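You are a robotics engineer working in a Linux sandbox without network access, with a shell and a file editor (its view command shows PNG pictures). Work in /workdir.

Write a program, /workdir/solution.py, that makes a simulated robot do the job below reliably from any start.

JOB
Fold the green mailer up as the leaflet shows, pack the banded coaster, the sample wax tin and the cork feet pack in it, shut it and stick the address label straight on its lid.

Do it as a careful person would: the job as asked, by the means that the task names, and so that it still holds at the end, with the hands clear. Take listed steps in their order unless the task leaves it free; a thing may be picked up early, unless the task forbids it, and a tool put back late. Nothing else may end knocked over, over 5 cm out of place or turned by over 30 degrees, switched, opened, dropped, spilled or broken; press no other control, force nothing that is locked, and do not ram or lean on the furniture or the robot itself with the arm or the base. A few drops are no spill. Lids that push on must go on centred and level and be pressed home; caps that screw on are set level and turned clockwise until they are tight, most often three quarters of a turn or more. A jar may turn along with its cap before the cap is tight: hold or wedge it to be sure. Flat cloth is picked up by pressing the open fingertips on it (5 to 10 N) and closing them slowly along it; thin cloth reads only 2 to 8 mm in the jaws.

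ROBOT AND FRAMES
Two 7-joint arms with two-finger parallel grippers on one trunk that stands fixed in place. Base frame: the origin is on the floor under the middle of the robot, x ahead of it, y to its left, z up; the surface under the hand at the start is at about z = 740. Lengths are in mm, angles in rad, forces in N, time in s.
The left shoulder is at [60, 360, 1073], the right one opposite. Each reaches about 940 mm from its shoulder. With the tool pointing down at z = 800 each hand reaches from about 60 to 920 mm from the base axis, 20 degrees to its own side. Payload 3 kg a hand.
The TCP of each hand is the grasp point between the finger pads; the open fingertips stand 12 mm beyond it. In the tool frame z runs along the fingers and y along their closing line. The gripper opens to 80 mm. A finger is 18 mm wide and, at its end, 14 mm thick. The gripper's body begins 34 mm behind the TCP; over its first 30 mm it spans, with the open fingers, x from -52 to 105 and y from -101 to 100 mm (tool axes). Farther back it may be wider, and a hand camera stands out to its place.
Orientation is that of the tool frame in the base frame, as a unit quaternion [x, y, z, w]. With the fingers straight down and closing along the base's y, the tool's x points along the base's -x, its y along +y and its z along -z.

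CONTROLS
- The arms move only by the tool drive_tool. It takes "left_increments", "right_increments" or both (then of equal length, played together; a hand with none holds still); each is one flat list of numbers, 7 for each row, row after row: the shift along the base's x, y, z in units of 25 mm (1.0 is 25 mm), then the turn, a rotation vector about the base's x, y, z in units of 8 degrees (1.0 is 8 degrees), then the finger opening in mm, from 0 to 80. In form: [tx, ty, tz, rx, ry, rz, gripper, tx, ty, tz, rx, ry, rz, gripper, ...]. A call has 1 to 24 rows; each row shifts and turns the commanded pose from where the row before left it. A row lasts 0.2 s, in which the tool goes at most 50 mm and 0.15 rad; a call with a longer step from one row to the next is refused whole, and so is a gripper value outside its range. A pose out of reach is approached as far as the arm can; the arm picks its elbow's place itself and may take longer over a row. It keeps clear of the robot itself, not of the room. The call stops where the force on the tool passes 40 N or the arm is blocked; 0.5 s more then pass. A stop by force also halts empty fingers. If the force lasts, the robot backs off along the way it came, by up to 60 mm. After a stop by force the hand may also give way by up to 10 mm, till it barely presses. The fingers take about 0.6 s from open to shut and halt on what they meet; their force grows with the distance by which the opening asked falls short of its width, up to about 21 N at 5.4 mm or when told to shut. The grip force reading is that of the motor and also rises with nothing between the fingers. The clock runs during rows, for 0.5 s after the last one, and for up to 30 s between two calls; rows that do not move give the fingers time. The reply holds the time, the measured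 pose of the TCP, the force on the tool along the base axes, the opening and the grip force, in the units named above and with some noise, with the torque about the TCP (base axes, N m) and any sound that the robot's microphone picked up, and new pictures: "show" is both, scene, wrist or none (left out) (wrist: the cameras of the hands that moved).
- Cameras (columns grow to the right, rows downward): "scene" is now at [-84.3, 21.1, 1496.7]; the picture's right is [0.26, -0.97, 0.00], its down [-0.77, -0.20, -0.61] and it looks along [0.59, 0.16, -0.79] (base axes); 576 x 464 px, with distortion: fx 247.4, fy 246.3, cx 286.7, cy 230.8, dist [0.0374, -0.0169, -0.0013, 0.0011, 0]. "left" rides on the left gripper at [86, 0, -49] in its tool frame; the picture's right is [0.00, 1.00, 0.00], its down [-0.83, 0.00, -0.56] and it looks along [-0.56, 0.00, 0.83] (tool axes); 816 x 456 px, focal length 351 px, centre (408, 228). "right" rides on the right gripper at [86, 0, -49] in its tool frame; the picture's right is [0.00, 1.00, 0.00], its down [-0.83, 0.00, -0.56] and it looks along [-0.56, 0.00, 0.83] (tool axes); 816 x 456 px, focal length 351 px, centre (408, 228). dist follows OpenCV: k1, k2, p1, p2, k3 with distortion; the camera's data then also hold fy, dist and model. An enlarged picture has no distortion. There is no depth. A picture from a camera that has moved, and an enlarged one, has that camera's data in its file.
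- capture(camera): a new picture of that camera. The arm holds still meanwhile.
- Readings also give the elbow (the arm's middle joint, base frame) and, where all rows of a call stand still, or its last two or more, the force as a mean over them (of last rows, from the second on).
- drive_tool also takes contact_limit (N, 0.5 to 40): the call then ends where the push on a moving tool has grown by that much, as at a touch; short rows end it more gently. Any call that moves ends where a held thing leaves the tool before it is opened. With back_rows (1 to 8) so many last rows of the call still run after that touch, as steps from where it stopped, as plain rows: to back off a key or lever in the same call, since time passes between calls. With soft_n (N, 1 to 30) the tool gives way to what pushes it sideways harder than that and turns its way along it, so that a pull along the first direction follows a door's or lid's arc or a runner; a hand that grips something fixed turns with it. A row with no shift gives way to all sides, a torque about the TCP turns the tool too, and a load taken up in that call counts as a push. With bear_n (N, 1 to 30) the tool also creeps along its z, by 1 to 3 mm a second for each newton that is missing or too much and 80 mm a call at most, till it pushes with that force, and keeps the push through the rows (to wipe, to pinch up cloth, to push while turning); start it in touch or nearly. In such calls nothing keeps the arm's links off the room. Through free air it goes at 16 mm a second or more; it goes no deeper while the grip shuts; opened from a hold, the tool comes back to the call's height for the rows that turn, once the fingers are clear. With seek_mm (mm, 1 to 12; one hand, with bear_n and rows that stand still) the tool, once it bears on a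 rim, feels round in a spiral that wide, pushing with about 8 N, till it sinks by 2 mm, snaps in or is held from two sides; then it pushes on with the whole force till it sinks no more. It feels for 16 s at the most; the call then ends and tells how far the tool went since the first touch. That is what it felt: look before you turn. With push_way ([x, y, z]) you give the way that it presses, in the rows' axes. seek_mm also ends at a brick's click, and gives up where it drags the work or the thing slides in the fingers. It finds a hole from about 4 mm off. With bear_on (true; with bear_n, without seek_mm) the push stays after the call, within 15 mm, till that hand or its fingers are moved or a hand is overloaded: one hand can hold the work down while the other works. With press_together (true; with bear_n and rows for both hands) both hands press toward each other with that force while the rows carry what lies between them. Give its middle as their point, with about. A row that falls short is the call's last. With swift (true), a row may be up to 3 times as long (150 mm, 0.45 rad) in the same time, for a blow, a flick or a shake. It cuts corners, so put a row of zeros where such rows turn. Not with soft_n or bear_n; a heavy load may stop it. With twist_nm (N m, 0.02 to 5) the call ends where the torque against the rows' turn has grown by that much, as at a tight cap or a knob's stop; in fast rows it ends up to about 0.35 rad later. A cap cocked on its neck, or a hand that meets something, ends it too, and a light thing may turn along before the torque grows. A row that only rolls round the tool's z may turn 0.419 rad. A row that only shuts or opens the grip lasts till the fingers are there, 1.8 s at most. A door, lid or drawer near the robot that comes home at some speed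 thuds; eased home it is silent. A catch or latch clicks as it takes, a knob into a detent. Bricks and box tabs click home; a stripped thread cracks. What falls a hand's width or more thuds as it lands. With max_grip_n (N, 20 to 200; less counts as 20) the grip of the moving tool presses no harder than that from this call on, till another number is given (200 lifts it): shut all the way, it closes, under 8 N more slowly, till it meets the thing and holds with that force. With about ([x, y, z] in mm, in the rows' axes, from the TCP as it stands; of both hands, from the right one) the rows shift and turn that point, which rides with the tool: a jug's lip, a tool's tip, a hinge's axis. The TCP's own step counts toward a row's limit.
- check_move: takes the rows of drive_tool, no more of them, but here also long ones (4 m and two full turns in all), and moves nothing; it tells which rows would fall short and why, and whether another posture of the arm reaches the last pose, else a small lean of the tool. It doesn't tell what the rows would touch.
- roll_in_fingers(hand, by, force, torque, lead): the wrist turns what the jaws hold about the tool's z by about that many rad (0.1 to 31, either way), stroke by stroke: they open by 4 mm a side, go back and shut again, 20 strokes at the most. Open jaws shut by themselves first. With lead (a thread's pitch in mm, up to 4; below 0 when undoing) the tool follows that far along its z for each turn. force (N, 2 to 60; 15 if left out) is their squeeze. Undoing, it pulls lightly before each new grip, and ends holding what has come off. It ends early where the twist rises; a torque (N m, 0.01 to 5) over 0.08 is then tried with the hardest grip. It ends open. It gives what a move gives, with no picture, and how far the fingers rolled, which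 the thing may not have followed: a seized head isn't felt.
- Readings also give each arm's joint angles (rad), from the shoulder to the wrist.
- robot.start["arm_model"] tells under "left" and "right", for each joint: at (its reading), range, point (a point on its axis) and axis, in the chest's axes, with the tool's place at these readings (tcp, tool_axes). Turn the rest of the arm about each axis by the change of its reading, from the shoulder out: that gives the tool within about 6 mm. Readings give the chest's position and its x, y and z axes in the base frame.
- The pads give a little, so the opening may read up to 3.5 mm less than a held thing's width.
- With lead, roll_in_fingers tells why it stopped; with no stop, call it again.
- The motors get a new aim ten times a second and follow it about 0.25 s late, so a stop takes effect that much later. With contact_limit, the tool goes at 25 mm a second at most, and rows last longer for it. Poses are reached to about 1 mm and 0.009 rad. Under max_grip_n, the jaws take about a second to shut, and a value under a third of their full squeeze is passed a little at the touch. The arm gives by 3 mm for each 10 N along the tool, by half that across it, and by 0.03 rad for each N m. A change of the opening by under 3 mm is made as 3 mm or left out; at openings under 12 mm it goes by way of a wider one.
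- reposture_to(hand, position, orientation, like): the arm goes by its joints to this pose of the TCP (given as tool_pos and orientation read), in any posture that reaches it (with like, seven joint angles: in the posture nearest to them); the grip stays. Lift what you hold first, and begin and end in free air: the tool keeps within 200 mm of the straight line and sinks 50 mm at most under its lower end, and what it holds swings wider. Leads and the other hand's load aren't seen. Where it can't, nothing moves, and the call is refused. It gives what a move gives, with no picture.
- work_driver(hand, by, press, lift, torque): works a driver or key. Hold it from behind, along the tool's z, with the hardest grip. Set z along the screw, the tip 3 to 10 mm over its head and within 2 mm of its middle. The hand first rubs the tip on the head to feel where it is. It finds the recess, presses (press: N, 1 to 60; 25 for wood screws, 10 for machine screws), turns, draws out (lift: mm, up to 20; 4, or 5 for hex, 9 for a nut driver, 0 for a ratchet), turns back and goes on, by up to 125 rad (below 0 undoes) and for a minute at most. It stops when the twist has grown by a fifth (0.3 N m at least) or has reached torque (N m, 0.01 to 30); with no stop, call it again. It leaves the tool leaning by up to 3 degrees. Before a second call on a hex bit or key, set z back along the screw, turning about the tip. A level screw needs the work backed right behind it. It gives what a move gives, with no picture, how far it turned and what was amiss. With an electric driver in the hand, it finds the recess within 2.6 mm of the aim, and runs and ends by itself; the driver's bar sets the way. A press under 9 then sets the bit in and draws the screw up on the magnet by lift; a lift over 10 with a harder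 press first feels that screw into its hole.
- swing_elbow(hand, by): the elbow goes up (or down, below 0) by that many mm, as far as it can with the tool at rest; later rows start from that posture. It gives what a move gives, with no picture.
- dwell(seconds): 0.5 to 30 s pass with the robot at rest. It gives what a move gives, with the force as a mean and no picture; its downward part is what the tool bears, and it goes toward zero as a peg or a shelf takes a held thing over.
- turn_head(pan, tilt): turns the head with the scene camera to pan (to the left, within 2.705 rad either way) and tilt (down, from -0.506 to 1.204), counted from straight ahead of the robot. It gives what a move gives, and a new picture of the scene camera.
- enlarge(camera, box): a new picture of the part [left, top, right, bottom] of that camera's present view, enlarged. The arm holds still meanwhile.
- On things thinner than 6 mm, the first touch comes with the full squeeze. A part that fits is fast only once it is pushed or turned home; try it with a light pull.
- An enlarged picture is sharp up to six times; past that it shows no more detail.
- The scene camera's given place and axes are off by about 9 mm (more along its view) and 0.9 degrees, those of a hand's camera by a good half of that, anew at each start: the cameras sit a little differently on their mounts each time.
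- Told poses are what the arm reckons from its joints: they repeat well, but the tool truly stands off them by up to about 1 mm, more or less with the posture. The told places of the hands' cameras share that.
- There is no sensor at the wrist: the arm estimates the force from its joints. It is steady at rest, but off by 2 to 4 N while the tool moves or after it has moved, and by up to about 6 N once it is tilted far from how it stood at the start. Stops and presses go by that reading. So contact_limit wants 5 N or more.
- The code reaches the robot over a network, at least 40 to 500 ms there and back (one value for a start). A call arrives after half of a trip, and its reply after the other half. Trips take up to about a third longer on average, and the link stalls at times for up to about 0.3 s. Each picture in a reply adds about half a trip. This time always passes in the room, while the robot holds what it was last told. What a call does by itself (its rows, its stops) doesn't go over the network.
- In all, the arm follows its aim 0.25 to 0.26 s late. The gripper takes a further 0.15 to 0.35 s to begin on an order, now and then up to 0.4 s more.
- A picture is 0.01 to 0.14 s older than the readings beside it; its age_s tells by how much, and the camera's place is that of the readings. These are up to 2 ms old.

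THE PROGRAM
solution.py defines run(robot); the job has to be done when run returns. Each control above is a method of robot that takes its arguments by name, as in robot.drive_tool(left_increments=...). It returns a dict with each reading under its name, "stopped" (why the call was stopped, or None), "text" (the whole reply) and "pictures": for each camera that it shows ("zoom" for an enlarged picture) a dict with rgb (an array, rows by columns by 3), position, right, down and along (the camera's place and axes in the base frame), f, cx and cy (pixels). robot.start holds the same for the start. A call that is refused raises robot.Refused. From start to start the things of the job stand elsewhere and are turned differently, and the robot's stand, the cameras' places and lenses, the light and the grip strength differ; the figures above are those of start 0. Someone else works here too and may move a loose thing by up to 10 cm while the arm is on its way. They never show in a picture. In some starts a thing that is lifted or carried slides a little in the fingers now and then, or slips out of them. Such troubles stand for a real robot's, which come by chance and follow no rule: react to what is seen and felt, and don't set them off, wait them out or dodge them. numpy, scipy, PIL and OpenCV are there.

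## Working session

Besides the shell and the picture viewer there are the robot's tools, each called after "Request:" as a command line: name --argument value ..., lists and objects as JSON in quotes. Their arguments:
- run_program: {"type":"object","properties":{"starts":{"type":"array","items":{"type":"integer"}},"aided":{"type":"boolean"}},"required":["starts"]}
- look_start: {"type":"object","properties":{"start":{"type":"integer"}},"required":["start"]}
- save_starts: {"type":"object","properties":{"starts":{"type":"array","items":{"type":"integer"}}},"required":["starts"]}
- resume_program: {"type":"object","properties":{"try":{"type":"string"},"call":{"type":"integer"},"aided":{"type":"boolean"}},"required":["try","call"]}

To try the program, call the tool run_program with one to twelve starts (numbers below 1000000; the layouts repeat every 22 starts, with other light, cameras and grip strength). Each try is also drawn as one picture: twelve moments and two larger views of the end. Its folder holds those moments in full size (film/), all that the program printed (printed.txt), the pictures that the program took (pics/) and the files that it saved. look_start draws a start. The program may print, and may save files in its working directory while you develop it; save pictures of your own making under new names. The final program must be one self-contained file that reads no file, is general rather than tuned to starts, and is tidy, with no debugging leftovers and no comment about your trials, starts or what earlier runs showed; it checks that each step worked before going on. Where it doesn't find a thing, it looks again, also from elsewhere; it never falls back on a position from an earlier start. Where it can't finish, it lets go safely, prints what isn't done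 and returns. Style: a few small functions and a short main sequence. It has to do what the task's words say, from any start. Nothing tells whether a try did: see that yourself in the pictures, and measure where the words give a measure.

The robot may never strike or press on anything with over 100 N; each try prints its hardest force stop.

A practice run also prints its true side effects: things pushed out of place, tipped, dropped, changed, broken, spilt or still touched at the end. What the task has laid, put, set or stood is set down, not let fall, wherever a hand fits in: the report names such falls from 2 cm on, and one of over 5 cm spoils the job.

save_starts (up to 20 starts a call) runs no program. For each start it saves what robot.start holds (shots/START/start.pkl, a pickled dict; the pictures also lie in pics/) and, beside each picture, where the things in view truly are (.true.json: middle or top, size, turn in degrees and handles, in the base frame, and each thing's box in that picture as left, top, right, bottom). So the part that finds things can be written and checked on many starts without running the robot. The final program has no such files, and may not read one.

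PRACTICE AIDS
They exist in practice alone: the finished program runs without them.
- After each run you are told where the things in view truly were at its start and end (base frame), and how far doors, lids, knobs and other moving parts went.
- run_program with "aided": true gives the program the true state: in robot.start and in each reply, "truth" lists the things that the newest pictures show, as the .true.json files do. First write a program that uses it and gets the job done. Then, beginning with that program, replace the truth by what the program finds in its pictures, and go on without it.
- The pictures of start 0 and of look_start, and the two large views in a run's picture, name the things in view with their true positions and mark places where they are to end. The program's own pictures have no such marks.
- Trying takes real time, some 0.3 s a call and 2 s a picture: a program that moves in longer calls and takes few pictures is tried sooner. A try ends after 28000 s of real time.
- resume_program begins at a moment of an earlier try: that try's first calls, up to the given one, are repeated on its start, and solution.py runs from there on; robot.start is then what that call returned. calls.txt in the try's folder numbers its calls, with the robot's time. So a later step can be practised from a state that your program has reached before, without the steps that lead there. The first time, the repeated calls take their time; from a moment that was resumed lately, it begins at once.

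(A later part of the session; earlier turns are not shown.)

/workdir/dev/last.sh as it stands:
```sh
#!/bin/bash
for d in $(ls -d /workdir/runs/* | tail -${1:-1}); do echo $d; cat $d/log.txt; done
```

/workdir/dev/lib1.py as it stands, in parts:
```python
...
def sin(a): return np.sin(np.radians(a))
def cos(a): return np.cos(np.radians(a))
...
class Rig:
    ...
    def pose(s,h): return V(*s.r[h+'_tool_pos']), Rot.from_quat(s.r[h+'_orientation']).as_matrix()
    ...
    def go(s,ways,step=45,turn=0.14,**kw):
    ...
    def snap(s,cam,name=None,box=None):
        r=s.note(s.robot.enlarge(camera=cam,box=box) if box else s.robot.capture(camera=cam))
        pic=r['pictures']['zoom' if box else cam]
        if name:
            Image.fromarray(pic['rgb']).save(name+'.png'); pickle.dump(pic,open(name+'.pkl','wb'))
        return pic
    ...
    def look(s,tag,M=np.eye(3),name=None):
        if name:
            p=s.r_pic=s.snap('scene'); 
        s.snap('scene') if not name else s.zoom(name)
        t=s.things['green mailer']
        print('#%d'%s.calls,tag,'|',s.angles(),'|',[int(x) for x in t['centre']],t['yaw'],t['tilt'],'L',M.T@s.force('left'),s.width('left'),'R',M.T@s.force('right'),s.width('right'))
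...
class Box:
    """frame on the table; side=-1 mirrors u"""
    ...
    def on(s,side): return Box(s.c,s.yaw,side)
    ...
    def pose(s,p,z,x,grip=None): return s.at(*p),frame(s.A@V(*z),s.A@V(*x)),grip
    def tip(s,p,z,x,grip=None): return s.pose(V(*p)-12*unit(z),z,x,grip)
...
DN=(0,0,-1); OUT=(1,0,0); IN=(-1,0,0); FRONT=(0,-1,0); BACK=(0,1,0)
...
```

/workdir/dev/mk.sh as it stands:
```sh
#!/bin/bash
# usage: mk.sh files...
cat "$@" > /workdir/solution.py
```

```bash
cd /workdir; grep -E '^#' runs/045_start1/log.txt | tail -12 | cut -c1-120;  grep -E '^#' runs/046_start1/log.txt | cut -c1-120; cat > dev/i7.py <<'E'
def main(g):
    b=Box((412,84),-99); S=1; H=-1; M=b.M; U=45; h=b.on(H)
    def st(tag,name=None):
        g.look(tag,M,name); print('     tcp',M.T@(g.pose('left')[0]-b.c))
    g.go({H:[h.tip((100,-8,30),DN,FRONT,0)]},step=5); st('w0')
    g.go({H:[h.tip((100,-8,21),DN,FRONT,0)]},step=2); st('press')
    for w in (16,0,20,0):
        g.go({H:[(None,None,w)]*3},step=5); st('w%d'%w)
    g.go({H:[(None,None,50)]}); st('open')
    g.go({H:[h.tip((100,-8,90),DN,FRONT)]}); st('up')
    g.snap('left','w')
E
dev/mk.sh dev/lib1.py dev/i7.py
```

```text
#20 (0, 80) | BW=68 FW=89 LBE=83 LFE=89 LIW=6 LLW=-1 LOW=74 LWT=7 | [412, 81, 742] -99.0 1 L [-1.6 -2.3 -0.4] 0.0 R [0.3
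#23 (0, 90) | BW=68 FW=89 LBE=87 LFE=89 LIW=5 LLW=-1 LOW=84 LWT=6 | [412, 81, 742] -99.0 1 L [-1.2 -1.7  0.3] 0.0 R [ 0.
#25 25 | BW=68 FW=89 LBE=92 LFE=90 LIW=13 LLW=-1 LOW=90 LWT=15 | [412, 81, 742] -99.0 0 L [-1.9 -0.7  3. ] 39.9 R [ 0.7 
#27 50 | BW=68 FW=89 LBE=95 LFE=90 LIW=14 LLW=-1 LOW=90 LWT=35 | [413, 81, 742] -99.0 0 L [-0.2 -0.3  2.3] 70.0 R [-0.2 
#30 75 | BW=68 FW=89 LBE=97 LFE=90 LIW=27 LLW=-1 LOW=90 LWT=44 | [413, 80, 742] -99.0 0 L [-3.1 -1.9  3.5] 69.8 R [-0.3 
#32 95 | BW=68 FW=89 LBE=95 LFE=90 LIW=59 LLW=-1 LOW=90 LWT=34 | [413, 80, 742] -99.0 0 L [-2.7 -3.5  5.7] 65.9 R [ 1.3 
#34 115 | BW=68 FW=89 LBE=93 LFE=105 LIW=91 LLW=-1 LOW=91 LWT=17 | [413, 81, 741] -99.0 0 L [-5.4 -6.2 23.5] 57.8 R [-2.
#37 130 | BW=68 FW=89 LBE=92 LFE=90 LIW=89 LLW=-1 LOW=90 LWT=18 | [414, 81, 741] -99.0 0 L [-0.5 -0.7  4.2] 57.1 R [3.1 
#39 w36 | BW=68 FW=89 LBE=92 LFE=90 LIW=90 LLW=-1 LOW=90 LWT=17 | [414, 82, 742] -99.0 0 L [-0.9 -0.6  4.2] 51.0 R [1.5 
#41 w24 | BW=69 FW=89 LBE=92 LFE=92 LIW=90 LLW=-1 LOW=90 LWT=17 | [415, 81, 741] -100.0 0 L [-1.9  1.4  7.8] 46.7 R [4.4
#43 w16 | BW=69 FW=89 LBE=94 LFE=95 LIW=86 LLW=-1 LOW=90 LWT=20 | [416, 80, 742] -100.0 0 L [-6.6 -1.  11.6] 24.9 R [ 2.
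#46 shut | BW=70 FW=89 LBE=90 LFE=92 LIW=97 LLW=-1 LOW=90 LWT=14 | [416, 79, 742] -100.0 0 L [-2.  -3.2 18. ] 20.1 R [4.
#3 open | BW=68 FW=84 LBE=97 LFE=90 LIW=26 LLW=-1 LOW=90 LWT=44 | [413, 80, 741] -99.0 0 L [-2.  -0.7  2.8] 69.9 R [0.6 
#5 over | BW=68 FW=81 LBE=97 LFE=91 LIW=26 LLW=-1 LOW=90 LWT=44 | [413, 79, 741] -99.0 0 L [-1.5 -2.2  3.6] 70.0 R [ 0.1
#7 straddle | FW=80 LBE=97 LFE=92 LIW=26 LLW=-1 LOW=90 LWT=44 | [413, 79, 741] -99.0 0 L [-1.7 -2.3  3.6] 70.0 R [-0.1 -
#9 pulled | FW=79 LBE=90 LFE=92 LIW=25 LLW=-1 LOW=90 LWT=45 L=2 | [412, 79, 741] -99.0 0 L [-1.4 -1.5  2.5] 70.0 R [0.3 
#12 pulled | FW=79 LBE=90 LFE=93 LIW=24 LLW=-1 LOW=90 LWT=45 L=2 | [412, 79, 741] -99.0 0 L [-1.5 -2.2  2.6] 70.0 R [0.4
#14 95 | FW=78 LBE=90 LFE=97 LIW=30 LLW=-1 LOW=90 LWT=63 L=1 | [410, 78, 741] -99.0 0 L [-0.2 -0.6  2.4] 66.1 R [-0.3  1
#16 115 | BW=88 FW=78 LBE=90 LFE=95 LIW=64 LLW=-1 LOW=90 LWT=54 | [411, 80, 741] -99.0 0 L [-0.8 -1.5  2.1] 58.2 R [0.1 
#19 130 | BW=88 FW=78 LBE=90 LFE=92 LIW=82 LLW=-1 LOW=90 LWT=49 | [411, 84, 741] -100.0 0 L [ 0.5 -0.4  3.2] 52.2 R [-0.
#21 w36 | BW=88 FW=79 LBE=90 LFE=92 LIW=100 LLW=-1 LOW=90 LWT=44 | [412, 84, 741] -99.0 0 L [-2.1  1.8  9.5] 37.3 R [0.9
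#23 w24 | BW=88 FW=80 LBE=90 LFE=89 LIW=111 LLW=-1 LOW=89 LWT=44 | [412, 84, 741] -99.0 0 L [-1.  -1.1  5. ] 26.8 R [0.8
#25 w16 | BW=88 FW=80 LBE=90 LFE=90 LIW=116 LLW=-1 LOW=90 LWT=47 | [412, 85, 741] -99.0 0 L [-1.9 -0.4  5.1] 20.4 R [0.8
#28 shut | BW=88 FW=82 LBE=90 LFE=90 LIW=123 LLW=-1 LOW=90 LWT=56 | [411, 81, 741] -99.0 0 L [-1.6  0.5  3.3] 8.7 R [1. 
#30 open | BW=88 FW=82 LBE=89 LFE=89 LIW=103 LLW=-1 LOW=88 LWT=44 | [412, 88, 741] -100.0 0 L [ 0.  -0.2  0.1] 49.8 R [1
```

Request:
resume_program --try "046_start1" --call 251 --aided true

```text
start 1: the program ran to its end; ended at 359 s after 18 calls; force stops 0; side effects: pk box flap is still touched; picture: runs/049_start1/film.png
truly, at the start (base frame, mm): green mailer middle [410.0, 85.0, 741.0], turned -99.0 degrees; banded coaster middle [322.0, 318.0, 791.0], turned -90.0 degrees; green mailer inside top [414.0, 84.0, 743.0], turned -99.0 degrees; sample wax tin middle [341.0, 425.0, 748.0], turned -175.0 degrees; cork feet pack middle [503.0, 432.0, 748.0], turned 126.0 degrees; address label middle [426.0, -325.0, 815.0], turned -77.0 degrees; green mailer left inner wall middle [443.0, 292.0, 741.0], turned to 0.0 degrees (shut 90.0, open 0.0); green mailer left wall top middle [437.0, 257.0, 741.0], turned to 0.0 degrees (shut 90.0, open 0.0); coaster stand middle [322.0, 318.0, 748.0], turned -80.0 degrees; green mailer tuck flap middle [693.0, 40.0, 741.0], turned to -0.0 degrees (shut 90.0, open 0.0); green mailer right lid wing middle [584.0, -61.0, 741.0], turned to 0.0 degrees (shut 90.0, open 0.0); green mailer left outer wall middle [432.0, 220.0, 741.0], turned to 0.0 degrees (shut 90.0, open 0.0); green mailer lid middle [601.0, 55.0, 741.0], turned to -0.0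 degrees (shut 90.0, open 0.0); green mailer left front ear middle [335.0, 227.0, 741.0], turned to -0.0 degrees (shut 90.0, open 0.0); green mailer left back ear middle [525.0, 197.0, 741.0], turned to 0.0 degrees (shut 90.0, open 0.0); mailer leaflet middle [650.0, -335.0, 873.0], turned -94.0 degrees
truly, at the end (base frame, mm): green mailer middle [408.0, 86.0, 741.0], turned -101.0 degrees; banded coaster middle [322.0, 318.0, 791.0], turned -90.0 degrees; green mailer inside top [412.0, 85.0, 743.0], turned -101.0 degrees; sample wax tin middle [341.0, 425.0, 748.0], turned -175.0 degrees; cork feet pack middle [503.0, 432.0, 748.0], turned 126.0 degrees; address label middle [426.0, -325.0, 815.0], turned -77.0 degrees; green mailer left inner wall middle [430.0, 200.0, 815.0], turned to 72.1 degrees (shut 90.0, open 0.0); green mailer left wall top middle [435.0, 229.0, 797.0], turned to 30.6 degrees (shut 90.0, open 0.0); green mailer tuck flap middle [478.0, 72.0, 963.0], turned to 0.7 degrees (shut 90.0, open 0.0); green mailer left front ear middle [382.0, 194.0, 781.0], turned to 86.6 degrees (shut 90.0, open 0.0); green mailer left outer wall middle [431.0, 208.0, 768.0], turned to 51.2 degrees (shut 90.0, open 0.0); green mailer left back ear middle [463.0, 179.0, 775.0], turned to 84.5 degrees (shut 90.0, open 0.0); green mailer left lid wing middle [498.0, 187.0, 872.0], turned to -1.4 degrees (shut 90.0, open 0.0); green mailer right lid wing middle [454.0, -43.0, 872.0], turned to 0.4 degrees (shut 90.0, open 0.0); green mailer lid middle [476.0, 73.0, 871.0], turned to 1.8 degrees (shut 90.0, open 0.0); green mailer front wall middle [335.0, 99.0, 773.0], turned to 72.9 degrees (shut 90.0, open 0.0)
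truly, parts that move: green mailer left inner wall turns from 90 (shut) to 0 (open) degrees: 0 at the start, 0 to 122.9 on the way, 72.1 at the end; green mailer left wall top turns from 90 (shut) to 0 (open) degrees: 0 at the start, 0 to 58.4 on the way, 30.6 at the end; green mailer tuck flap turns from 90 (shut) to 0 (open) degrees: -0 at the start, -0 to 0.7 on the way, 0.7 at the end; green mailer right lid wing turns from 90 (shut) to 0 (open) degrees: 0 at the start, 0 to 0.5 on the way, 0.4 at the end; green mailer left outer wall turns from 90 (shut) to 0 (open) degrees: 0 at the start, 0 to 90.4 on the way, 51.2 at the end; green mailer lid turns from 90 (shut) to 0 (open) degrees: -0 at the start, -0 to 1.8 on the way, 1.8 at the end; green mailer left front ear turns from 90 (shut) to 0 (open) degrees: -0 at the start, -0 to 90 on the way, 86.6 at the end; green mailer left back ear turns from 90 (shut) to 0 (open) degrees: 0 at the start, 0 to 89.9 on the way, 84.5 at the end
```

```bash
cd /workdir; dev/last.sh
```

```text
/workdir/runs/049_start1
#3 w0 | BW=88 FW=82 LBE=90 LFE=90 LIW=123 LOW=90 LWT=56 L=2 | [411, 84, 742] -99.0 0 L [-1.7  0.5  7.4] 8.6 R [2.3 0.8 1.8] 8.2
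     tcp [-100.    -8.1   41.7]
#5 press | BW=88 FW=82 LBE=90 LFE=90 LIW=121 LOW=90 LWT=58 L=2 | [411, 84, 741] -99.0 0 L [-5.7 -3.1 34.1] 8.6 R [2.3 0.8 1.8] 8.2
     tcp [-100.    -8.1   41.5]
#7 w16 | BW=88 FW=82 LBE=90 LFE=90 LIW=118 LOW=90 LWT=52 L=1 | [411, 87, 741] -99.0 0 L [-0.4 -0.8 -0.7] 16.0 R [0.1 0.  1.7] 8.2
     tcp [-100.    -8.3   41.5]
#9 w0 | BW=88 FW=82 LBE=90 LFE=90 LIW=122 LOW=90 LWT=58 L=1 | [411, 84, 742] -99.0 0 L [-0.5 -1.2 -0.4] 8.6 R [ 0.1 -0.2  1.7] 8.2
     tcp [-100.3   -7.8   41.4]
#11 w20 | BW=88 FW=82 LBE=90 LFE=90 LIW=115 LOW=90 LWT=51 L=1 | [411, 89, 741] -99.0 0 L [-0.2 -1.4  0.2] 19.8 R [0.1 0.  1.6] 8.2
     tcp [-100.2   -7.7   41.5]
#13 w0 | BW=88 FW=82 LBE=90 LFE=90 LIW=122 LOW=90 LWT=58 L=2 | [412, 84, 742] -99.0 0 L [-1.  -1.  -1.1] 8.7 R [ 0.1 -0.1  1.6] 8.2
     tcp [-100.5   -7.9   41.2]
#15 open | BW=88 FW=82 LBE=89 LFE=89 LIW=103 LOW=88 LWT=44 L=2 | [411, 90, 741] -99.0 0 L [-0.3 -1.  -0.3] 50.5 R [-0.1  0.2  1.2] 8.2
     tcp [-100.2   -7.9   41.5]
#17 up | BW=87 FW=73 LBE=84 LFE=87 LIW=72 LOW=51 LWT=31 L=2 | [408, 86, 742] -101.0 0 L [-0.3 -0.6 -0.1] 50.5 R [-0.6  0.2  1.5] 8.2
     tcp [-99.   -8.7 100.3]
```

```bash
cd /workdir; cat runs/046_start1/calls.txt | sed -n '226,252p' | tr '\n' ';'; cat > dev/i8.py <<'E'
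def main(g):
    b=Box((412,85),-99); S=1; H=-1; M=b.M; U=45; h=b.on(H)
    def st(tag,name=None):
        g.look(tag,M,name)
    g.go({H:[h.tip((100,-8,30),DN,FRONT,0)]},step=5); st('w0')
    g.go({S:[(None,None,60)]*2}); g.go({S:[b.pose((65,62,300),DN,OUT)]}); st('off')
    g.go({S:[b.pose((75,-75,280),DN,OUT,50),b.pose((75,-64,100),DN,OUT),b.pose((75,-64,55),DN,OUT)]}); st('at FW')
    g.go({S:[b.pose((75,-50,55),DN,OUT),b.pose((75,-41,55),DN,OUT)]},step=4); st('pushed')
    g.go({S:[b.pose((75,-38,55),DN,OUT)]},step=4); st('pushed','fw')
    g.go({H:[(None,None,16)]*3}); st('w16')
    for z in (27,24,21):
        g.go({H:[h.tip((100,-8,z),DN,FRONT)]},step=2); st(z)
    g.go({H:[(None,None,22)]*3}); st('w22')
    g.go({H:[(None,None,14)]*3}); st('w14')
    g.go({H:[(None,None,50)]}); st('open')
E
dev/mk.sh dev/lib1.py dev/i8.py
```

```text
226 323.2 s capture;227 324.4 s drive_tool;228 324.5 s capture;229 325.8 s drive_tool;230 325.8 s capture;231 328.7 s drive_tool;232 328.8 s capture;233 330.4 s drive_tool;234 330.5 s capture;235 333.1 s drive_tool;236 333.2 s capture;237 334.5 s drive_tool;238 334.6 s capture;239 334.7 s enlarge;240 335.9 s drive_tool;241 336.0 s capture;242 337.5 s drive_tool;243 337.6 s capture;244 338.9 s drive_tool;245 339.0 s capture;246 339.1 s enlarge;247 340.7 s drive_tool;248 340.8 s capture;249 342.5 s drive_tool;250 342.6 s capture;251 343.9 s drive_tool;252 344.0 s capture;
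```

Request:
resume_program --try "046_start1" --call 251 --aided true

```text
start 1: the program ran to its end; ended at 350 s after 9 calls; force stops 0; side effects: pk box left side is still touched; pk box left inner is still touched; picture: runs/050_start1/film.png
truly, at the start (base frame, mm): green mailer middle [410.0, 85.0, 741.0], turned -99.0 degrees; banded coaster middle [322.0, 318.0, 791.0], turned -90.0 degrees; green mailer inside top [414.0, 84.0, 743.0], turned -99.0 degrees; sample wax tin middle [341.0, 425.0, 748.0], turned -175.0 degrees; cork feet pack middle [503.0, 432.0, 748.0], turned 126.0 degrees; address label middle [426.0, -325.0, 815.0], turned -77.0 degrees; green mailer left inner wall middle [443.0, 292.0, 741.0], turned to 0.0 degrees (shut 90.0, open 0.0); green mailer left wall top middle [437.0, 257.0, 741.0], turned to 0.0 degrees (shut 90.0, open 0.0); coaster stand middle [322.0, 318.0, 748.0], turned -80.0 degrees; green mailer tuck flap middle [693.0, 40.0, 741.0], turned to -0.0 degrees (shut 90.0, open 0.0); green mailer right lid wing middle [584.0, -61.0, 741.0], turned to 0.0 degrees (shut 90.0, open 0.0); green mailer left outer wall middle [432.0, 220.0, 741.0], turned to 0.0 degrees (shut 90.0, open 0.0); green mailer lid middle [601.0, 55.0, 741.0], turned to -0.0 degrees (shut 90.0, open 0.0); green mailer left front ear middle [335.0, 227.0, 741.0], turned to -0.0 degrees (shut 90.0, open 0.0); green mailer left back ear middle [525.0, 197.0, 741.0], turned to 0.0 degrees (shut 90.0, open 0.0); mailer leaflet middle [650.0, -335.0, 873.0], turned -94.0 degrees
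truly, at the end (base frame, mm): green mailer middle [410.0, 84.0, 742.0], turned -99.0 degrees; banded coaster middle [322.0, 318.0, 791.0], turned -90.0 degrees; green mailer inside top [414.0, 84.0, 743.0], turned -99.0 degrees; sample wax tin middle [341.0, 425.0, 748.0], turned -175.0 degrees; cork feet pack middle [503.0, 432.0, 748.0], turned 126.0 degrees; address label middle [426.0, -325.0, 815.0], turned -77.0 degrees; green mailer left inner wall middle [425.0, 180.0, 779.0], turned to 120.9 degrees (shut 90.0, open 0.0); green mailer left outer wall middle [426.0, 186.0, 775.0], turned to 90.4 degrees (shut 90.0, open 0.0); green mailer left wall top middle [426.0, 183.0, 810.0], turned to 58.6 degrees (shut 90.0, open 0.0); green mailer left front ear middle [387.0, 189.0, 777.0], turned to 90.0 degrees (shut 90.0, open 0.0); green mailer left back ear middle [462.0, 178.0, 775.0], turned to 89.9 degrees (shut 90.0, open 0.0); green mailer left lid wing middle [495.0, 190.0, 872.0], turned to -1.4 degrees (shut 90.0, open 0.0); green mailer front wall middle [343.0, 95.0, 774.0], turned to 82.4 degrees (shut 90.0, open 0.0); green mailer back wall middle [475.0, 74.0, 775.0], turned to 88.3 degrees (shut 90.0, open 0.0); green mailer tuck flap middle [476.0, 74.0, 963.0], turned to 0.7 degrees (shut 90.0, open 0.0); green mailer lid middle [476.0, 74.0, 871.0], turned to 1.4 degrees (shut 90.0, open 0.0)
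truly, parts that move: green mailer left inner wall turns from 90 (shut) to 0 (open) degrees: 0 at the start, 0 to 123.1 on the way, 120.9 at the end; green mailer left wall top turns from 90 (shut) to 0 (open) degrees: 0 at the start, 0 to 58.6 on the way, 58.6 at the end; green mailer tuck flap turns from 90 (shut) to 0 (open) degrees: -0 at the start, -0 to 0.7 on the way, 0.7 at the end; green mailer right lid wing turns from 90 (shut) to 0 (open) degrees: 0 at the start, 0 to 0.5 on the way, 0.5 at the end; green mailer left outer wall turns from 90 (shut) to 0 (open) degrees: 0 at the start, 0 to 90.4 on the way, 90.4 at the end; green mailer lid turns from 90 (shut) to 0 (open) degrees: -0 at the start, -0 to 1.8 on the way, 1.4 at the end; green mailer left front ear turns from 90 (shut) to 0 (open) degrees: -0 at the start, -0 to 90 on the way, 90 at the end; green mailer left back ear turns from 90 (shut) to 0 (open) degrees: 0 at the start, 0 to 90 on the way, 89.9 at the end
```

```bash
cd /workdir; dev/last.sh
```

```text
/workdir/runs/050_start1
#3 w0 | BW=88 FW=82 LBE=90 LFE=90 LIW=123 LOW=90 LWT=56 L=2 | [411, 84, 742] -99.0 0 L [-1.2  2.5  6.5] 8.7 R [0.8 0.4 2.8] 8.2
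#6 off | BW=88 FW=82 LBE=90 LFE=90 LIW=122 LOW=90 LWT=58 L=1 | [411, 84, 741] -99.0 0 L [-0.4  1.5  4.1] 8.6 R [ 0.6 -0.5  0.8] 60.2
NOTE 7 ['right hand out of reach, approached as far as the arm can: row 3 (row 3: the arm would meet the other arm; short by 10.0 mm and 0.0 rad)']
JOINTS [1.22, 0.374, -0.59, 2.637, 0.822, 0.272, -0.297] [0.654, -0.119, 0.227, 2.327, 0.031, 0.935, -0.55]
#9 ABORT | BW=88 FW=82 LBE=90 LFE=90 LIW=121 LOW=90 LWT=59 L=1 | [410, 84, 741] -99.0 0 L [2.2 1.8 7.4] 8.6 R [0.1 0.  1.5] 50.2
```

```bash
cd /workdir; python3 - <<'E'
s=open('dev/i8.py').read()
s=s.replace("g.go({S:[b.pose((75,-75,280),DN,OUT,50),b.pose((75,-64,100),DN,OUT),b.pose((75,-64,55),DN,OUT)]})","Z=(-sin(20),0,-cos(20)); g.go({S:[b.pose((150,-20,300),Z,OUT,50),b.pose((130,-64,200),Z,OUT),b.pose((90,-64,100),Z,OUT),b.pose((75,-64,55),Z,OUT)]})")
s=s.replace("b.pose((75,-50,55),DN,OUT),b.pose((75,-41,55),DN,OUT)","b.pose((75,-50,55),Z,OUT),b.pose((75,-41,55),Z,OUT)").replace("b.pose((75,-38,55),DN,OUT)","b.pose((75,-38,55),Z,OUT)")
open('dev/i8.py','w').write(s)
E
dev/mk.sh dev/lib1.py dev/i8.py
```

```text
(no output)
```

Request:
resume_program --try "046_start1" --call 251 --aided true

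```text
start 1: the program ran to its end; ended at 365 s after 27 calls; force stops 0; side effects: pk box left inner is still touched; pk box left roll is still touched; picture: runs/051_start1/film.png
truly, at the start (base frame, mm): green mailer middle [410.0, 85.0, 741.0], turned -99.0 degrees; banded coaster middle [322.0, 318.0, 791.0], turned -90.0 degrees; green mailer inside top [414.0, 84.0, 743.0], turned -99.0 degrees; sample wax tin middle [341.0, 425.0, 748.0], turned -175.0 degrees; cork feet pack middle [503.0, 432.0, 748.0], turned 126.0 degrees; address label middle [426.0, -325.0, 815.0], turned -77.0 degrees; green mailer left inner wall middle [443.0, 292.0, 741.0], turned to 0.0 degrees (shut 90.0, open 0.0); green mailer left wall top middle [437.0, 257.0, 741.0], turned to 0.0 degrees (shut 90.0, open 0.0); coaster stand middle [322.0, 318.0, 748.0], turned -80.0 degrees; green mailer tuck flap middle [693.0, 40.0, 741.0], turned to -0.0 degrees (shut 90.0, open 0.0); green mailer right lid wing middle [584.0, -61.0, 741.0], turned to 0.0 degrees (shut 90.0, open 0.0); green mailer left outer wall middle [432.0, 220.0, 741.0], turned to 0.0 degrees (shut 90.0, open 0.0); green mailer lid middle [601.0, 55.0, 741.0], turned to -0.0 degrees (shut 90.0, open 0.0); green mailer left front ear middle [335.0, 227.0, 741.0], turned to -0.0 degrees (shut 90.0, open 0.0); green mailer left back ear middle [525.0, 197.0, 741.0], turned to 0.0 degrees (shut 90.0, open 0.0); mailer leaflet middle [650.0, -335.0, 873.0], turned -94.0 degrees
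truly, at the end (base frame, mm): green mailer middle [411.0, 87.0, 741.0], turned -99.0 degrees; banded coaster middle [322.0, 318.0, 791.0], turned -90.0 degrees; green mailer inside top [415.0, 86.0, 743.0], turned -99.0 degrees; sample wax tin middle [341.0, 425.0, 748.0], turned -175.0 degrees; cork feet pack middle [503.0, 432.0, 748.0], turned 126.0 degrees; address label middle [426.0, -325.0, 815.0], turned -77.0 degrees; green mailer left outer wall middle [427.0, 188.0, 775.0], turned to 90.3 degrees (shut 90.0, open 0.0); green mailer left inner wall middle [424.0, 168.0, 783.0], turned to 101.8 degrees (shut 90.0, open 0.0); green mailer left wall top middle [427.0, 185.0, 811.0], turned to 51.2 degrees (shut 90.0, open 0.0); green mailer left front ear middle [388.0, 191.0, 777.0], turned to 89.9 degrees (shut 90.0, open 0.0); green mailer right front ear middle [323.0, -30.0, 773.0], turned to -0.0 degrees (shut 90.0, open 0.0); green mailer front wall middle [344.0, 97.0, 774.0], turned to 82.4 degrees (shut 90.0, open 0.0); green mailer right outer wall middle [389.0, -49.0, 741.0], turned to -0.0 degrees (shut 90.0, open 0.0); green mailer back wall middle [479.0, 76.0, 775.0], turned to 82.4 degrees (shut 90.0, open 0.0); green mailer right inner wall middle [378.0, -121.0, 742.0], turned to 0.8 degrees (shut 90.0, open 0.0); green mailer lid middle [490.0, 74.0, 870.0], turned to 0.9 degrees (shut 90.0, open 0.0)
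truly, parts that move: green mailer left inner wall turns from 90 (shut) to 0 (open) degrees: 0 at the start, 0 to 123.1 on the way, 101.8 at the end; green mailer left wall top turns from 90 (shut) to 0 (open) degrees: 0 at the start, 0 to 59.2 on the way, 51.2 at the end; green mailer tuck flap turns from 90 (shut) to 0 (open) degrees: -0 at the start, -0 to 0.7 on the way, 0.7 at the end; green mailer right lid wing turns from 90 (shut) to 0 (open) degrees: 0 at the start, 0 to 0.5 on the way, 0.5 at the end; green mailer left outer wall turns from 90 (shut) to 0 (open) degrees: 0 at the start, 0 to 90.4 on the way, 90.3 at the end; green mailer lid turns from 90 (shut) to 0 (open) degrees: -0 at the start, -0 to 1.8 on the way, 0.9 at the end; green mailer left front ear turns from 90 (shut) to 0 (open) degrees: -0 at the start, -0 to 90 on the way, 89.9 at the end; green mailer left back ear turns from 90 (shut) to 0 (open) degrees: 0 at the start, 0 to 90 on the way, 89.9 at the end
```

```bash
cd /workdir; dev/last.sh
```

```text
/workdir/runs/051_start1
#3 w0 | BW=88 FW=82 LBE=90 LFE=90 LIW=123 LOW=90 LWT=56 L=2 | [411, 84, 742] -99.0 0 L [-1.2  2.5  6.5] 8.7 R [0.8 0.4 2.8] 8.2
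#6 off | BW=88 FW=82 LBE=90 LFE=90 LIW=122 LOW=90 LWT=58 L=1 | [411, 84, 741] -99.0 0 L [-1.   1.1  6.2] 8.6 R [-0.4 -1.1  0.4] 60.2
#8 at FW | BW=88 FW=82 LBE=90 LFE=90 LIW=121 LOW=90 LWT=59 | [411, 85, 741] -99.0 0 L [ 0.8 -2.   4.6] 8.6 R [ 2.9 -0.5  0.5] 50.2
NOTE 9 ['stopped in row 3 (left hand): the arm was blocked (arm near the other arm); the commanded pose is now the measured one']
#10 pushed | BW=88 FW=82 LBE=90 LFE=90 LIW=120 LOW=90 LWT=59 | [411, 85, 741] -99.0 0 L [ 0.5 -0.1 -0.6] 8.6 R [-0.6 -1.   1.8] 50.2
NOTE 11 ['stopped in row 2 (left hand): the arm was blocked (arm near the other arm); the commanded pose is now the measured one']
#13 pushed | BW=88 FW=82 LBE=90 LFE=90 LIW=120 LOW=90 LWT=59 | [411, 84, 742] -99.0 0 L [ 0.8 -0.5 -0.7] 8.6 R [ 0.8 -0.5 -0.3] 50.2
#15 w16 | BW=82 FW=82 LBE=90 LFE=90 LIW=116 LOW=90 LWT=54 | [411, 88, 741] -99.0 0 L [ 0.6 -0.5 -0.8] 16.0 R [ 0.8 -0.5 -0.3] 50.2
#17 27 | BW=82 FW=82 LBE=90 LFE=90 LIW=117 LOW=90 LWT=53 | [411, 88, 741] -99.0 0 L [-0.4 -0.4  2.8] 16.0 R [ 0.8 -0.6 -0.3] 50.2
#19 24 | BW=82 FW=82 LBE=90 LFE=90 LIW=117 LOW=90 LWT=54 | [411, 88, 741] -99.0 0 L [-1.2 -1.9 10.4] 16.1 R [ 0.8 -0.6 -0.3] 50.2
#21 21 | BW=82 FW=82 LBE=90 LFE=90 LIW=113 LOW=90 LWT=57 | [411, 88, 741] -99.0 0 L [-1.9 -4.6 20.7] 16.4 R [ 0.9 -0.5 -0.3] 50.2
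#23 w22 | BW=82 FW=82 LBE=90 LFE=90 LIW=111 LOW=90 LWT=52 | [411, 90, 741] -99.0 0 L [ 1.1 -1.   1.3] 22.4 R [ 1.1  0.8 -0.4] 50.2
#25 w14 | BW=82 FW=82 LBE=90 LFE=90 LIW=120 LOW=90 LWT=54 | [411, 86, 741] -99.0 0 L [ 0.3 -1.5  2.9] 13.3 R [ 1.1  0.8 -0.4] 50.2
#27 open | BW=82 FW=82 LBE=90 LFE=90 LIW=102 LOW=90 LWT=51 | [411, 87, 741] -99.0 0 L [ 0.7 -1.4  3.5] 50.4 R [ 1.   0.8 -0.4] 50.2
```

```bash
cd /workdir; cat dev/i1.py dev/i2.py dev/i3.py; cat dev/f3.py dev/g1.py dev/h1.py dev/h2.py; cat dev/arm.py dev/plan.py dev/geo.py
```

```text
def main(g):
    b=Box((412,83),-99); S=1; H=-1; M=b.M; U=45; h=b.on(H)
    def st(tag,name=None): g.look(tag,M,name)
    g.go({S:[wall_grip(b,U,i,0,dz=0) for i in (100,110,120,124)]},step=11); st('FW'); g.note(g.robot.dwell(seconds=20))
    g.go({S:[wall_grip(b,U,i,0,dz=0) for i in (110,100,88)]},step=11); st('FW')
    F=lambda th,r=40,up=0,off=15: earpose(h,88,th,42,r,0,0,0,-1,off,up)
    g.go({H:[F(-10,35,100)]}); g.go({H:[F(-10,35)]},step=20); st('front')
    for th in (30,60,90,120):
        g.go({H:[F(th-15,off=16),F(th,45,off=14)]},step=10); st(th)
    g.go({H:[F(100),F(75),F(75,up=80)]},step=15); st('rel','front')
    B=lambda th,psi=0,up=0,a=27: earpose(h,63,th,35,52,a,-15,psi,1,15,up)
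    g.go({H:[B(-25,up=130)]}); g.go({H:[B(-25)]},step=20); st('back','b0')
    for th,psi,a in ((0,0,27),(30,10,27),(60,35,22),(90,55,15),(120,60,15)):
        g.go({H:[B(th,psi,a=a)]},step=10); st(th,'b%d'%th if th in (30,120) else None)
    g.go({H:[B(100,60,a=15),B(70,50,a=15),B(70,50,80,15)]},step=15); st('rel')
    g.go({H:[h.pose((250,0,250),DN,FRONT)]}); st('rel','back')
def main(g):
    b=Box((412,82),-99); S=1; H=-1; M=b.M; U=45; h=b.on(H)
    def st(tag,name=None): g.look(tag,M,name)
    def ang(): g.snap('scene'); return g.things['left front ear']['now'], g.n-g.things['left front ear']['t']
    F=lambda th,r=45,up=0,off=14: earpose(h,88,th,42,r,0,0,30,-1,off,up)
    g.go({H:[F(45,up=100)]}); g.go({H:[F(45)]},step=20)
    for to,hold in ((123,0),(123,3),(123,10),(123,30),(130,0),(136,0),(136,10),(140,0),(144,10),(148,30)):
        g.go({H:[F(t) for t in np.linspace(70,to,5)]},step=15); a=ang(); f=M.T@g.force('left')
        if hold: g.note(g.robot.dwell(seconds=hold))
        g.go({H:[F(t) for t in np.linspace(to,55,5)[1:]]},step=15); print(to,hold,a,f,ang())
    g.go({H:[F(55,up=100),h.pose((250,0,250),DN,FRONT)]}); st('end')
def main(g):
    b=Box((412,82),-99); S=1; H=-1; M=b.M; U=45; h=b.on(H)
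    def st(tag,name=None): g.look(tag,M,name)
    B=lambda th,psi=60,up=0,a=15,r=46: earpose(h,72,th,38,r,a,-5,psi,1,15,up)
    g.go({H:[B(35,up=100)]}); g.go({H:[B(35)]},step=20); st('back')
    g.go({H:[B(t) for t in (60,90,120,135,149)]},step=10); st(149,'e149'); g.note(g.robot.dwell(seconds=8))
    g.go({H:[B(t) for t in (130,100,70)]+[B(70,up=100)]},step=15); st('rel')
    g.go({H:[inner(h,(260,210),20,0)]}); st('ready','ears')
    hold=lambda rho: Rolled(h,rho).pose((-U,-63.8,58.5),DN,IN,0)
    g.go({S:[hold(r) for r in (10,20,32)]},step=8); st('rolled','rolled')
    print([ (k,M.T@(V(*g.things[k]['pivot'])-b.c)) for k in ('left outer wall','left inner wall','back wall')], M.T@(V(*g.things['left inner wall']['handles'][0])-b.c))
FH=V(0,-63.8,1.45); BH=V(0,63.8,1.45)
def wall_grip(b,u,incl,tilt=0,grip=0,dv=0,dz=0):
    hinge=BH-127.6*along(tilt)+V(u,dv,dz)
    return b.pose(hinge-52*along(incl),along(incl),OUT,grip)
def main(g):
    b=true_box(g); S=1; H=-1; M=b.M; U=45
    g.go({H:[b.on(H).pose((300,0,270),DN,FRONT)]})
    def edge(phi,press,incl=87,dz=0.8,d=0):
        z=along(incl); n=V(0,sin(incl),cos(incl)); E=BH-(194-press)*along(phi)+V(U,0,dz)
        return b.pose(E+(d-12)*z+35*n,z,OUT,70)
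    g.go({S:[edge(0,-6,dz=150)]}); g.go({S:[edge(0,-6,dz=20)]})
    h=b.on(H); z=rot(UP,-45)@along(120); x=V(-1,-1,0)
    g.go({H:[h.tip((220,160,200),DN,FRONT),h.tip((20,170,80),z,x),h.tip((0,150,20),z,x)]}); g.go({H:[h.tip((0,150,9),z,x)]},step=4)
    g.go({H:STILL*3},bear_n=27,bear_on=True,push_way=[0,0,-1])
    def st(tag,name=None): g.look(tag,M,name)
    g.go({S:[edge(0,-6)]},step=4)
    g.go({S:STILL*3},bear_n=6,push_way=[0,0,-1])
    p=1
    while p<12:
        g.go({S:[edge(0,p)]},step=1.5,bear_n=6,push_way=[0,0,-1])
        if g.width('right')>70.75: break
        p+=1.2
    st('push %.1f'%p); p+=1
    for a in (1.5,5,10,16,22,28,34,40,45):
        g.go({S:[edge(a,p)]},step=6); st('%g %.1f'%(a,p))
        if g.width('right')<70.12: return
        p+=np.clip((71.0-g.width('right'))*2,-1,1.5)
    pass
    for a in (38,30,25):
        g.go({S:[edge(a,p-4)]},step=11); st(a)
    g.go({S:[edge(25,-25)]},step=11); st('rel','rel')
FH=V(0,-63.8,1.45); BH=V(0,63.8,1.45)
def wall_grip(b,u,incl,tilt=0,grip=0,dv=0,dz=0):
    hinge=BH-127.6*along(tilt)+V(u,dv,dz)
    return b.pose(hinge-59*along(incl),along(incl),OUT,grip)
def main(g):
    b=true_box(g); S=1; H=-1; M=b.M; U=45
    def edge(phi,press,incl=87,dz=0,d=0,o=70):
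        z=along(incl); n=V(0,sin(incl),cos(incl)); E=BH-(194-press)*along(phi)+V(U,0,dz)
        return b.pose(E+(d-12)*z+o/2*n,z,OUT,o)
    h=b.on(H); z=rot(UP,-45)@along(120); x=V(-1,-1,0)
    def st(tag,name=None): g.look(tag,M,name)
    g.go({S:[edge(16,-25,70),edge(8,-20,70,d=19),edge(8,-3,70,d=19)]},step=15); st('under')
    g.go({S:[edge(a,a/15,70-a/6,d=19) for a in (15,25,35,45)]},step=11); st(45)
    g.go({S:[edge(45,3,60,d=19,o=40)]},step=5); st('o40')
    g.go({S:[wall_grip(b,U,58,47,40)]},step=5); st('in')
    g.go({S:[(None,None,0)]}); st('grip','grip'); print(g.r['right_grasp_force'])
    g.go({H:[h.tip((20,170,80),z,x),h.tip((280,150,260),DN,FRONT)]}); st('H off','off')
    for t in (55,65,75,85,95,105):
        g.go({S:[wall_grip(b,U,t+11,t,dv=-(t-47)*0.8,dz=-1.5)]},step=11); st(t,'t%d'%t if t in (75,105) else None); print('   ',M.T@V(*g.r['right_moment'])*100)
FH=V(0,-63.8,1.45); BH=V(0,63.8,1.45)
def wall_grip(b,u,incl,tilt=0,grip=0,dv=0,dz=0):
    hinge=BH-127.6*along(tilt)+V(u,dv,dz)
    return b.pose(hinge-57*along(incl),along(incl),OUT,grip)
def main(g):
    b=Box((412,84),-99); S=1; H=-1; M=b.M; U=45; h=b.on(H); z=rot(UP,-45)@along(120); x=V(-1,-1,0)
    def st(tag,name=None):
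        g.look(tag,M,name); t=g.things.get('back wall'); print('    back hinge',M.T@(V(*t['pivot'])-b.c),g.n-t['t'],'off',M.T@(g.pose('right')[0]-g.cmd['right'][0]))
    down=dict(bear_n=8,push_way=[0,0,-1])
    g.go({S:[wall_grip(b,U,64,60,dv=2),wall_grip(b,U,72,72,dv=2)]},step=11); st(72)
    g.go({S:STILL*3},**down); st('pin')
    g.go({H:[h.tip((30,175,80),z,x),h.tip((280,150,260),DN,FRONT)]}); st('H off')
    for t,i in ((85,85),(100,95),(115,105)):
        g.go({S:[wall_grip(b,U,i,t,dv=2)]},step=8,**down); st((t,i))
    for t,i,dv in ((130,108,0),(145,108,-10),(157,110,-25),(166,112,-35),(172,115,-40)):
        g.go({S:[wall_grip(b,U,i,t,dv=dv)]},step=11); st((t,i),'t%d'%t if t in (145,172) else None)
    g.note(g.robot.dwell(seconds=3)); st('held')
    for t,i,dv in ((157,110,-25),(140,108,-5),(122,105,5),(110,100,5)):
        g.go({S:[wall_grip(b,U,i,t,dv=dv,dz=3)]},step=11); st((t,i))
    g.go({S:STILL*3},**down); st('pin')
    for t,i in ((97,95),(85,88),(72,85)):
        g.go({S:[wall_grip(b,U,i,t,dv=5,dz=3)]},step=6,**down); st((t,i))
    for t,i in ((55,85),(35,88),(15,90),(0,90)):
        g.go({S:[wall_grip(b,U,i,t,dz=3)]},step=11); st(t,'t%d'%t if t in (0,55) else None)
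FH=V(0,-63.8,1.45); BH=V(0,63.8,1.45)
def wall_grip(b,u,incl,tilt=0,grip=0,dv=0,dz=0):
    hinge=BH-127.6*along(tilt)+V(u,dv,dz)
    return b.pose(hinge-57*along(incl),along(incl),OUT,grip)
def main(g):
    b=Box((412,84),-99); S=1; H=-1; M=b.M; U=45
    def st(tag,name=None):
        g.look(tag,M,name); t=g.things.get('back wall'); print('    back hinge',M.T@(V(*t['pivot'])-b.c),g.n-t['t'],'off',M.T@(g.pose('right')[0]-g.cmd['right'][0]),g.r['time'])
    down=dict(bear_n=8,push_way=[0,0,-1])
    for hold in (1,2,4):
        g.go({S:[wall_grip(b,U,115,137,dv=0,dz=-1)]},step=11); st('deep')
        for k in range(hold): g.note(g.robot.dwell(seconds=30))
        st('held')
        g.go({S:[wall_grip(b,U,i,t,dv=0,dz=-1) for t,i in ((122,105),(110,100),(97,95),(85,88),(72,85),(55,85),(35,88),(15,90),(0,90))]},step=11); st('flat')
        g.go({S:[wall_grip(b,U,i,t,dv=0,dz=-1) for t,i in ((122,105),(110,100),(97,95),(85,88),(72,85),(55,85),(35,88),(15,90))[::-1]]},step=11); st('up')
import numpy as np,pickle
from scipy.spatial.transform import Rotation as Rot
AM=pickle.load(open('/workdir/shots/1/start.pkl','rb'))['arm_model']
def _rot(a,t):
    K=np.array([[0,-a[2],a[1]],[a[2],0,-a[0]],[-a[1],a[0],0]]); return np.eye(3)+np.sin(t)*K+(1-np.cos(t))*K@K
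MOD={h:dict(at=np.array(m['at']),P=np.array(m['point'])+[0,0,1073],A=np.array(m['axis'])/np.linalg.norm(m['axis'],axis=1)[:,None],tcp=np.array(m['tcp'])+[0,0,1073],T=Rot.from_matrix(np.array(m['tool_axes']).T).as_matrix(),rng=np.array(m['range'])) for h,m in AM.items()}
def fk(h,q):
    m=MOD[h]; R=np.eye(3); t=np.zeros(3); P=[];A=[]
    for p,a,d in zip(m['P'],m['A'],np.array(q)-m['at']):
        P.append(R@p+t); A.append(R@a); Q=_rot(a,d); t=t+R@(p-Q@p); R=R@Q
    return np.array(P),np.array(A),R@m['tcp']+t,R@m['T']
def ik(h,p,R,q0=None,j3=0.07):
    q=np.array([0.6,0.3,j3,2.1,0,0.8,-0.8] if q0 is None else q0,float); m=MOD[h]
    for it in range(100):
        P,A,t,T=fk(h,q); e=np.r_[(p-t)/300,Rot.from_matrix(R@T.T).as_rotvec(),0.05*(j3-q[2])]
        J=np.vstack([np.cross(A,t-P).T/300,A.T,0.05*np.eye(7)[2]])
        d=J.T@np.linalg.solve(J@J.T+1e-4*np.eye(7),e); q=np.clip(q+d*min(1,0.3/max(1e-9,abs(d).max())),*m['rng'].T)
        if abs(d).max()<1e-4: break
    return q,np.linalg.norm(e[:6])*300
def caps(h,q):
    P,A,t,T=fk(h,q); x,y,z=T.T; f=A[4]*(1 if h=='right' else -1); s=A[5]*(1 if h=='right' else -1); w=P[4]
    return {'elbow':(P[3]-60*A[3],P[3]+60*A[3],60),'fore':(w-310*f,w-210*f,60),'bulge':(w-200*f+80*s,w-20*f+80*s,28),'wrist':(w-10*s,w+70*s,50),
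      'l6':(w,t-207*z,45),'l7':(t-270*z,t-130*z,44),'body':(t-70*z-72*y,t-70*z+72*y,33),'cam':(t-68*z+30*x,t-68*z+91*x,20),'fing':(t-15*z-40*y,t-15*z+40*y,18)}
def segd(a,b,c,d):
    t=np.linspace(0,1,13)[:,None]; p=a+(b-a)*t; e=d-c; s=np.clip((p-c)@e/(e@e),0,1)[:,None]; return np.linalg.norm(p-c-s*e,axis=1).min()
def gap(ql,qr,n=1):
    L=caps('left',ql);R=caps('right',qr)
    return sorted((round(segd(a[0],a[1],b[0],b[1])-a[2]-b[2]),k,l) for k,a in L.items() for l,b in R.items())[:n]
import sys,json,glob
sys.path.insert(0,'/workdir/dev')
from arm import *
exec(open('/workdir/dev/lib1.py').read())
LAY=[]
for k in range(12):
    T={}
    for f in glob.glob(f'/workdir/shots/{k}/pics/*.true.json'):
        for t in json.load(open(f))['things']: T[t['name']]=t
    LAY.append(T)
def box(k): m=LAY[k]['green mailer']; return Box(m['centre'],m['yaw'])
def sol(h,pose):
    q=np.array([0.6,0.3,0.07,2.1,0,0.8,-0.8]); best=None
    for j7 in (-0.8,-2.4,0.8):
        q[6]=j7; r=ik(h,pose[0],pose[1],q)
        if best is None or r[1]<best[1]: best=r
        if r[1]<1: break
    return best
def pair(f,tag='',lays=range(12)):
    out=[]
    for k in lays:
        l,r=f(box(k)); ql,el=sol('left',l); qr,er=sol('right',r); g=gap(ql,qr)[0]
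        out.append('%d%s%s'%(g[0],'' if g[0]>30 else g[1][0]+g[2][0],'' if max(el,er)<2 else '!L'*int(el>2)+'!R'*int(er>2)))
    print(tag,' '.join(out))
exec(open('/workdir/dev/plan.py').read())
def fill(poly,step=5):
    P=np.array(poly,float); pts=[]
    for a,b in zip(P,np.roll(P,-1,0)):
        n=int(np.linalg.norm(b-a)/3)+1; pts+=[a+(b-a)*k/n for k in range(n)]
    c=P.astype(np.float32)
    pts+=[(x,y) for x in np.arange(P[:,0].min(),P[:,0].max(),step) for y in np.arange(P[:,1].min(),P[:,1].max(),step) if cv2.pointPolygonTest(c,(x,y),False)>0]
    return np.c_[np.array(pts),np.full(len(pts),1.45)]
def rect(u0,u1,v0,v1): return [(u0,v0),(u1,v0),(u1,v1),(u0,v1)]
# name: parent, pivot, axis, outline
PAN={'base':(None,None,None,rect(-103,103,-63.8,63.8)),
 'FW':('base',(0,-63.8),(-1,0),rect(-100.5,100.5,-130.2,-63.8)),'BW':('base',(0,63.8),(1,0),rect(-100.5,100.5,63.8,131.7)),
 'L':('BW',(0,131.7),(1,0),rect(-92.3,92.3,131.7,256.1)),'T':('L',(0,256.1),(1,0),[(-87.5,256),(87.5,256),(87.5,298),(80,312),(66,317.5),(-66,317.5),(-80,312),(-87.5,298)])}
for s,k in ((1,'R'),(-1,'L')):
    m=lambda P:[(s*u,v) for u,v in P]; ear=[(99.8,67.5),(157,67.5),(159.8,70.5),(159.8,113),(135,126),(99.8,128.5)]
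    PAN[k+'FE']=('FW',(s*99.8,0),(0,-s),m([(u,-v) for u,v in ear])); PAN[k+'BE']=('BW',(s*99.8,0),(0,-s),m(ear))
    PAN[k+'OW']=('base',(s*103.2,0),(0,-s),m(rect(103.2,170.2,-65.5,65.5))); PAN[k+'WT']=(k+'OW',(s*170.2,0),(0,-s),m(rect(170.2,177.2,-61.5,61.5)))
    PAN[k+'IW']=(k+'WT',(s*177.2,0),(0,-s),m([(177.2,-61.5),(243.5,-58.5),(243.5,58.5),(177.2,61.5)]))
    PAN[k+'W']=('L',(s*92.2,0),(0,-s),m([(92.2,134),(105,137),(120,146),(135,163),(150,188),(150,229),(92.2,250)]))
PTS={k:fill(p[3]) for k,p in PAN.items()}
def xf(k,A):
    par,piv,ax,_=PAN[k]
    if par is None: return np.eye(3),np.zeros(3)
    R,t=xf(par,A); Q=rot((*ax,0),A.get(k,0)); p=V(*piv,1.45); return R@Q,t+R@(p-Q@p)
def card(A): return {k:PTS[k]@xf(k,A)[0].T+xf(k,A)[1] for k in PAN}
def parts(w):
    B={'f+':(-9,9,w/2,w/2+14,-10,12),'f-':(-9,9,-w/2-14,-w/2,-10,12),'F+':(-10,10,w/2,w/2+24,-36,-10),'F-':(-10,10,-w/2-24,-w/2,-36,-10),
       'body':(-23,23,-101,101,-60,-35),'Body':(-31,31,-101,101,-103,-60),'block':(-53,-30,-17,17,-86,-47),'cam':(30,110,-15,15,-88,-49)}
    return B
def sdf(P,pose):
    L=(P-pose[0])@pose[1]; out={}
    for k,b in parts(pose[2] or 0).items():
        b=np.array(b,float); d=np.maximum(b[::2]-L,L-b[1::2]); out[k]=np.linalg.norm(np.maximum(d,0),axis=1)+np.minimum(d.max(1),0)
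    d=np.c_[np.hypot(L[:,0],L[:,1])-44,np.maximum(L[:,2]+103,-270-L[:,2])]; out['l7']=np.linalg.norm(np.maximum(d,0),axis=1)+np.minimum(d.max(1),0)
    return out
def near(A,pose,lim=8,skip=()):
    """pose in the box frame"""
    out=[]
    for k,P in card(A).items():
        if k in skip: continue
        d=min((v.min()-1.45,n) for n,v in sdf(P,pose).items())
        if d[0]<lim: out.append('%s/%s %.0f'%(k,d[1],d[0]))
    return out
def corners(pose):
    return np.array([pose[0]+pose[1]@V(x,y,z) for b in parts(pose[2] or 0).values() for x in b[:2] for y in b[2:4] for z in b[4:]])
O=Box((0,0),0); O.c=V(0,0,0)
def solid(t,tent=False):
    a,b,c=t['size']; R=rot(UP,t['yaw']); z0,z1=t['foot_top_z']
    g=np.array([(x,y,z) for x in np.linspace(-a/2,a/2,int(a/10)+2) for y in np.linspace(-b/2,b/2,int(b/10)+2) for z in np.linspace(0,z1-z0,int((z1-z0)/10)+2)])
    if tent: g=g[abs(abs(g[:,1])-(b/2)*(1-g[:,2]/c))<6]
    return g@R.T+V(*t['centre'][:2],z0)
def clutter(k):
    T=LAY[k]; C={}
    if 'mailer leaflet' not in T:
        c=box(k).at(*{0:(257,-10),2:(172,150),3:(257,120),4:(232,180),5:(177,110),6:(157,190),7:(212,60),9:(210,185),10:(192,105),11:(227,210)}[k],0)+V(96,-210,0)
        T['mailer leaflet']=dict(centre=c,size=[420,193,265],yaw=-90,foot_top_z=[740,1005])
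    C['leaf']=solid(T['mailer leaflet'],True)
    if 'coaster stand' in T: s=T['coaster stand']; C['coas']=np.r_[solid(s),solid(dict(s,size=[16,96,99],foot_top_z=[740,839]))]
    for n in ('sample wax tin','cork feet pack'):
        if n in T: C[n[:4]]=solid(T[n])
    for n,t in T.items():
        if 'feeder' in n: C['feed']=solid(t)
    if 'address label' in T: C['label']=solid(dict(T['address label'],size=[110,140,75],foot_top_z=[740,816]))
    return C
CL=[clutter(k) for k in range(12)]
def room(h,f,tag=''):
    """f(box)->pose; least distance of the hand and wrist to the clutter, per layout"""
    out=[]
    for k in range(12):
        pose=f(box(k)); q,e=sol(h,pose); K=caps(h,q); best=(999,'')
        for n,P in CL[k].items():
            best=min(best,(min(v.min() for v in sdf(P,pose).values()),n))
            for c in ('fore','bulge','wrist','l6'):
                a,b,r=K[c]; s=np.clip((P-a)@(b-a)/((b-a)@(b-a)),0,1)[:,None]; best=min(best,(np.linalg.norm(P-a-s*(b-a),axis=1).min()-r,n+c[0].upper()))
        out.append('%d%s%s'%(best[0],best[1] if best[0]<25 else '','!'*int(e>2)))
    print(tag,' '.join(out))
def ori(a,b,psi):
    z=-unit(V(np.tan(np.radians(a)),np.tan(np.radians(b)),1)); return z,V(cos(psi),-sin(psi),0)   # psi 0: camera outward, 90: toward the robot
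def shifted(b,du,dv): return Box(b.at(du,dv,0),b.yaw)
```

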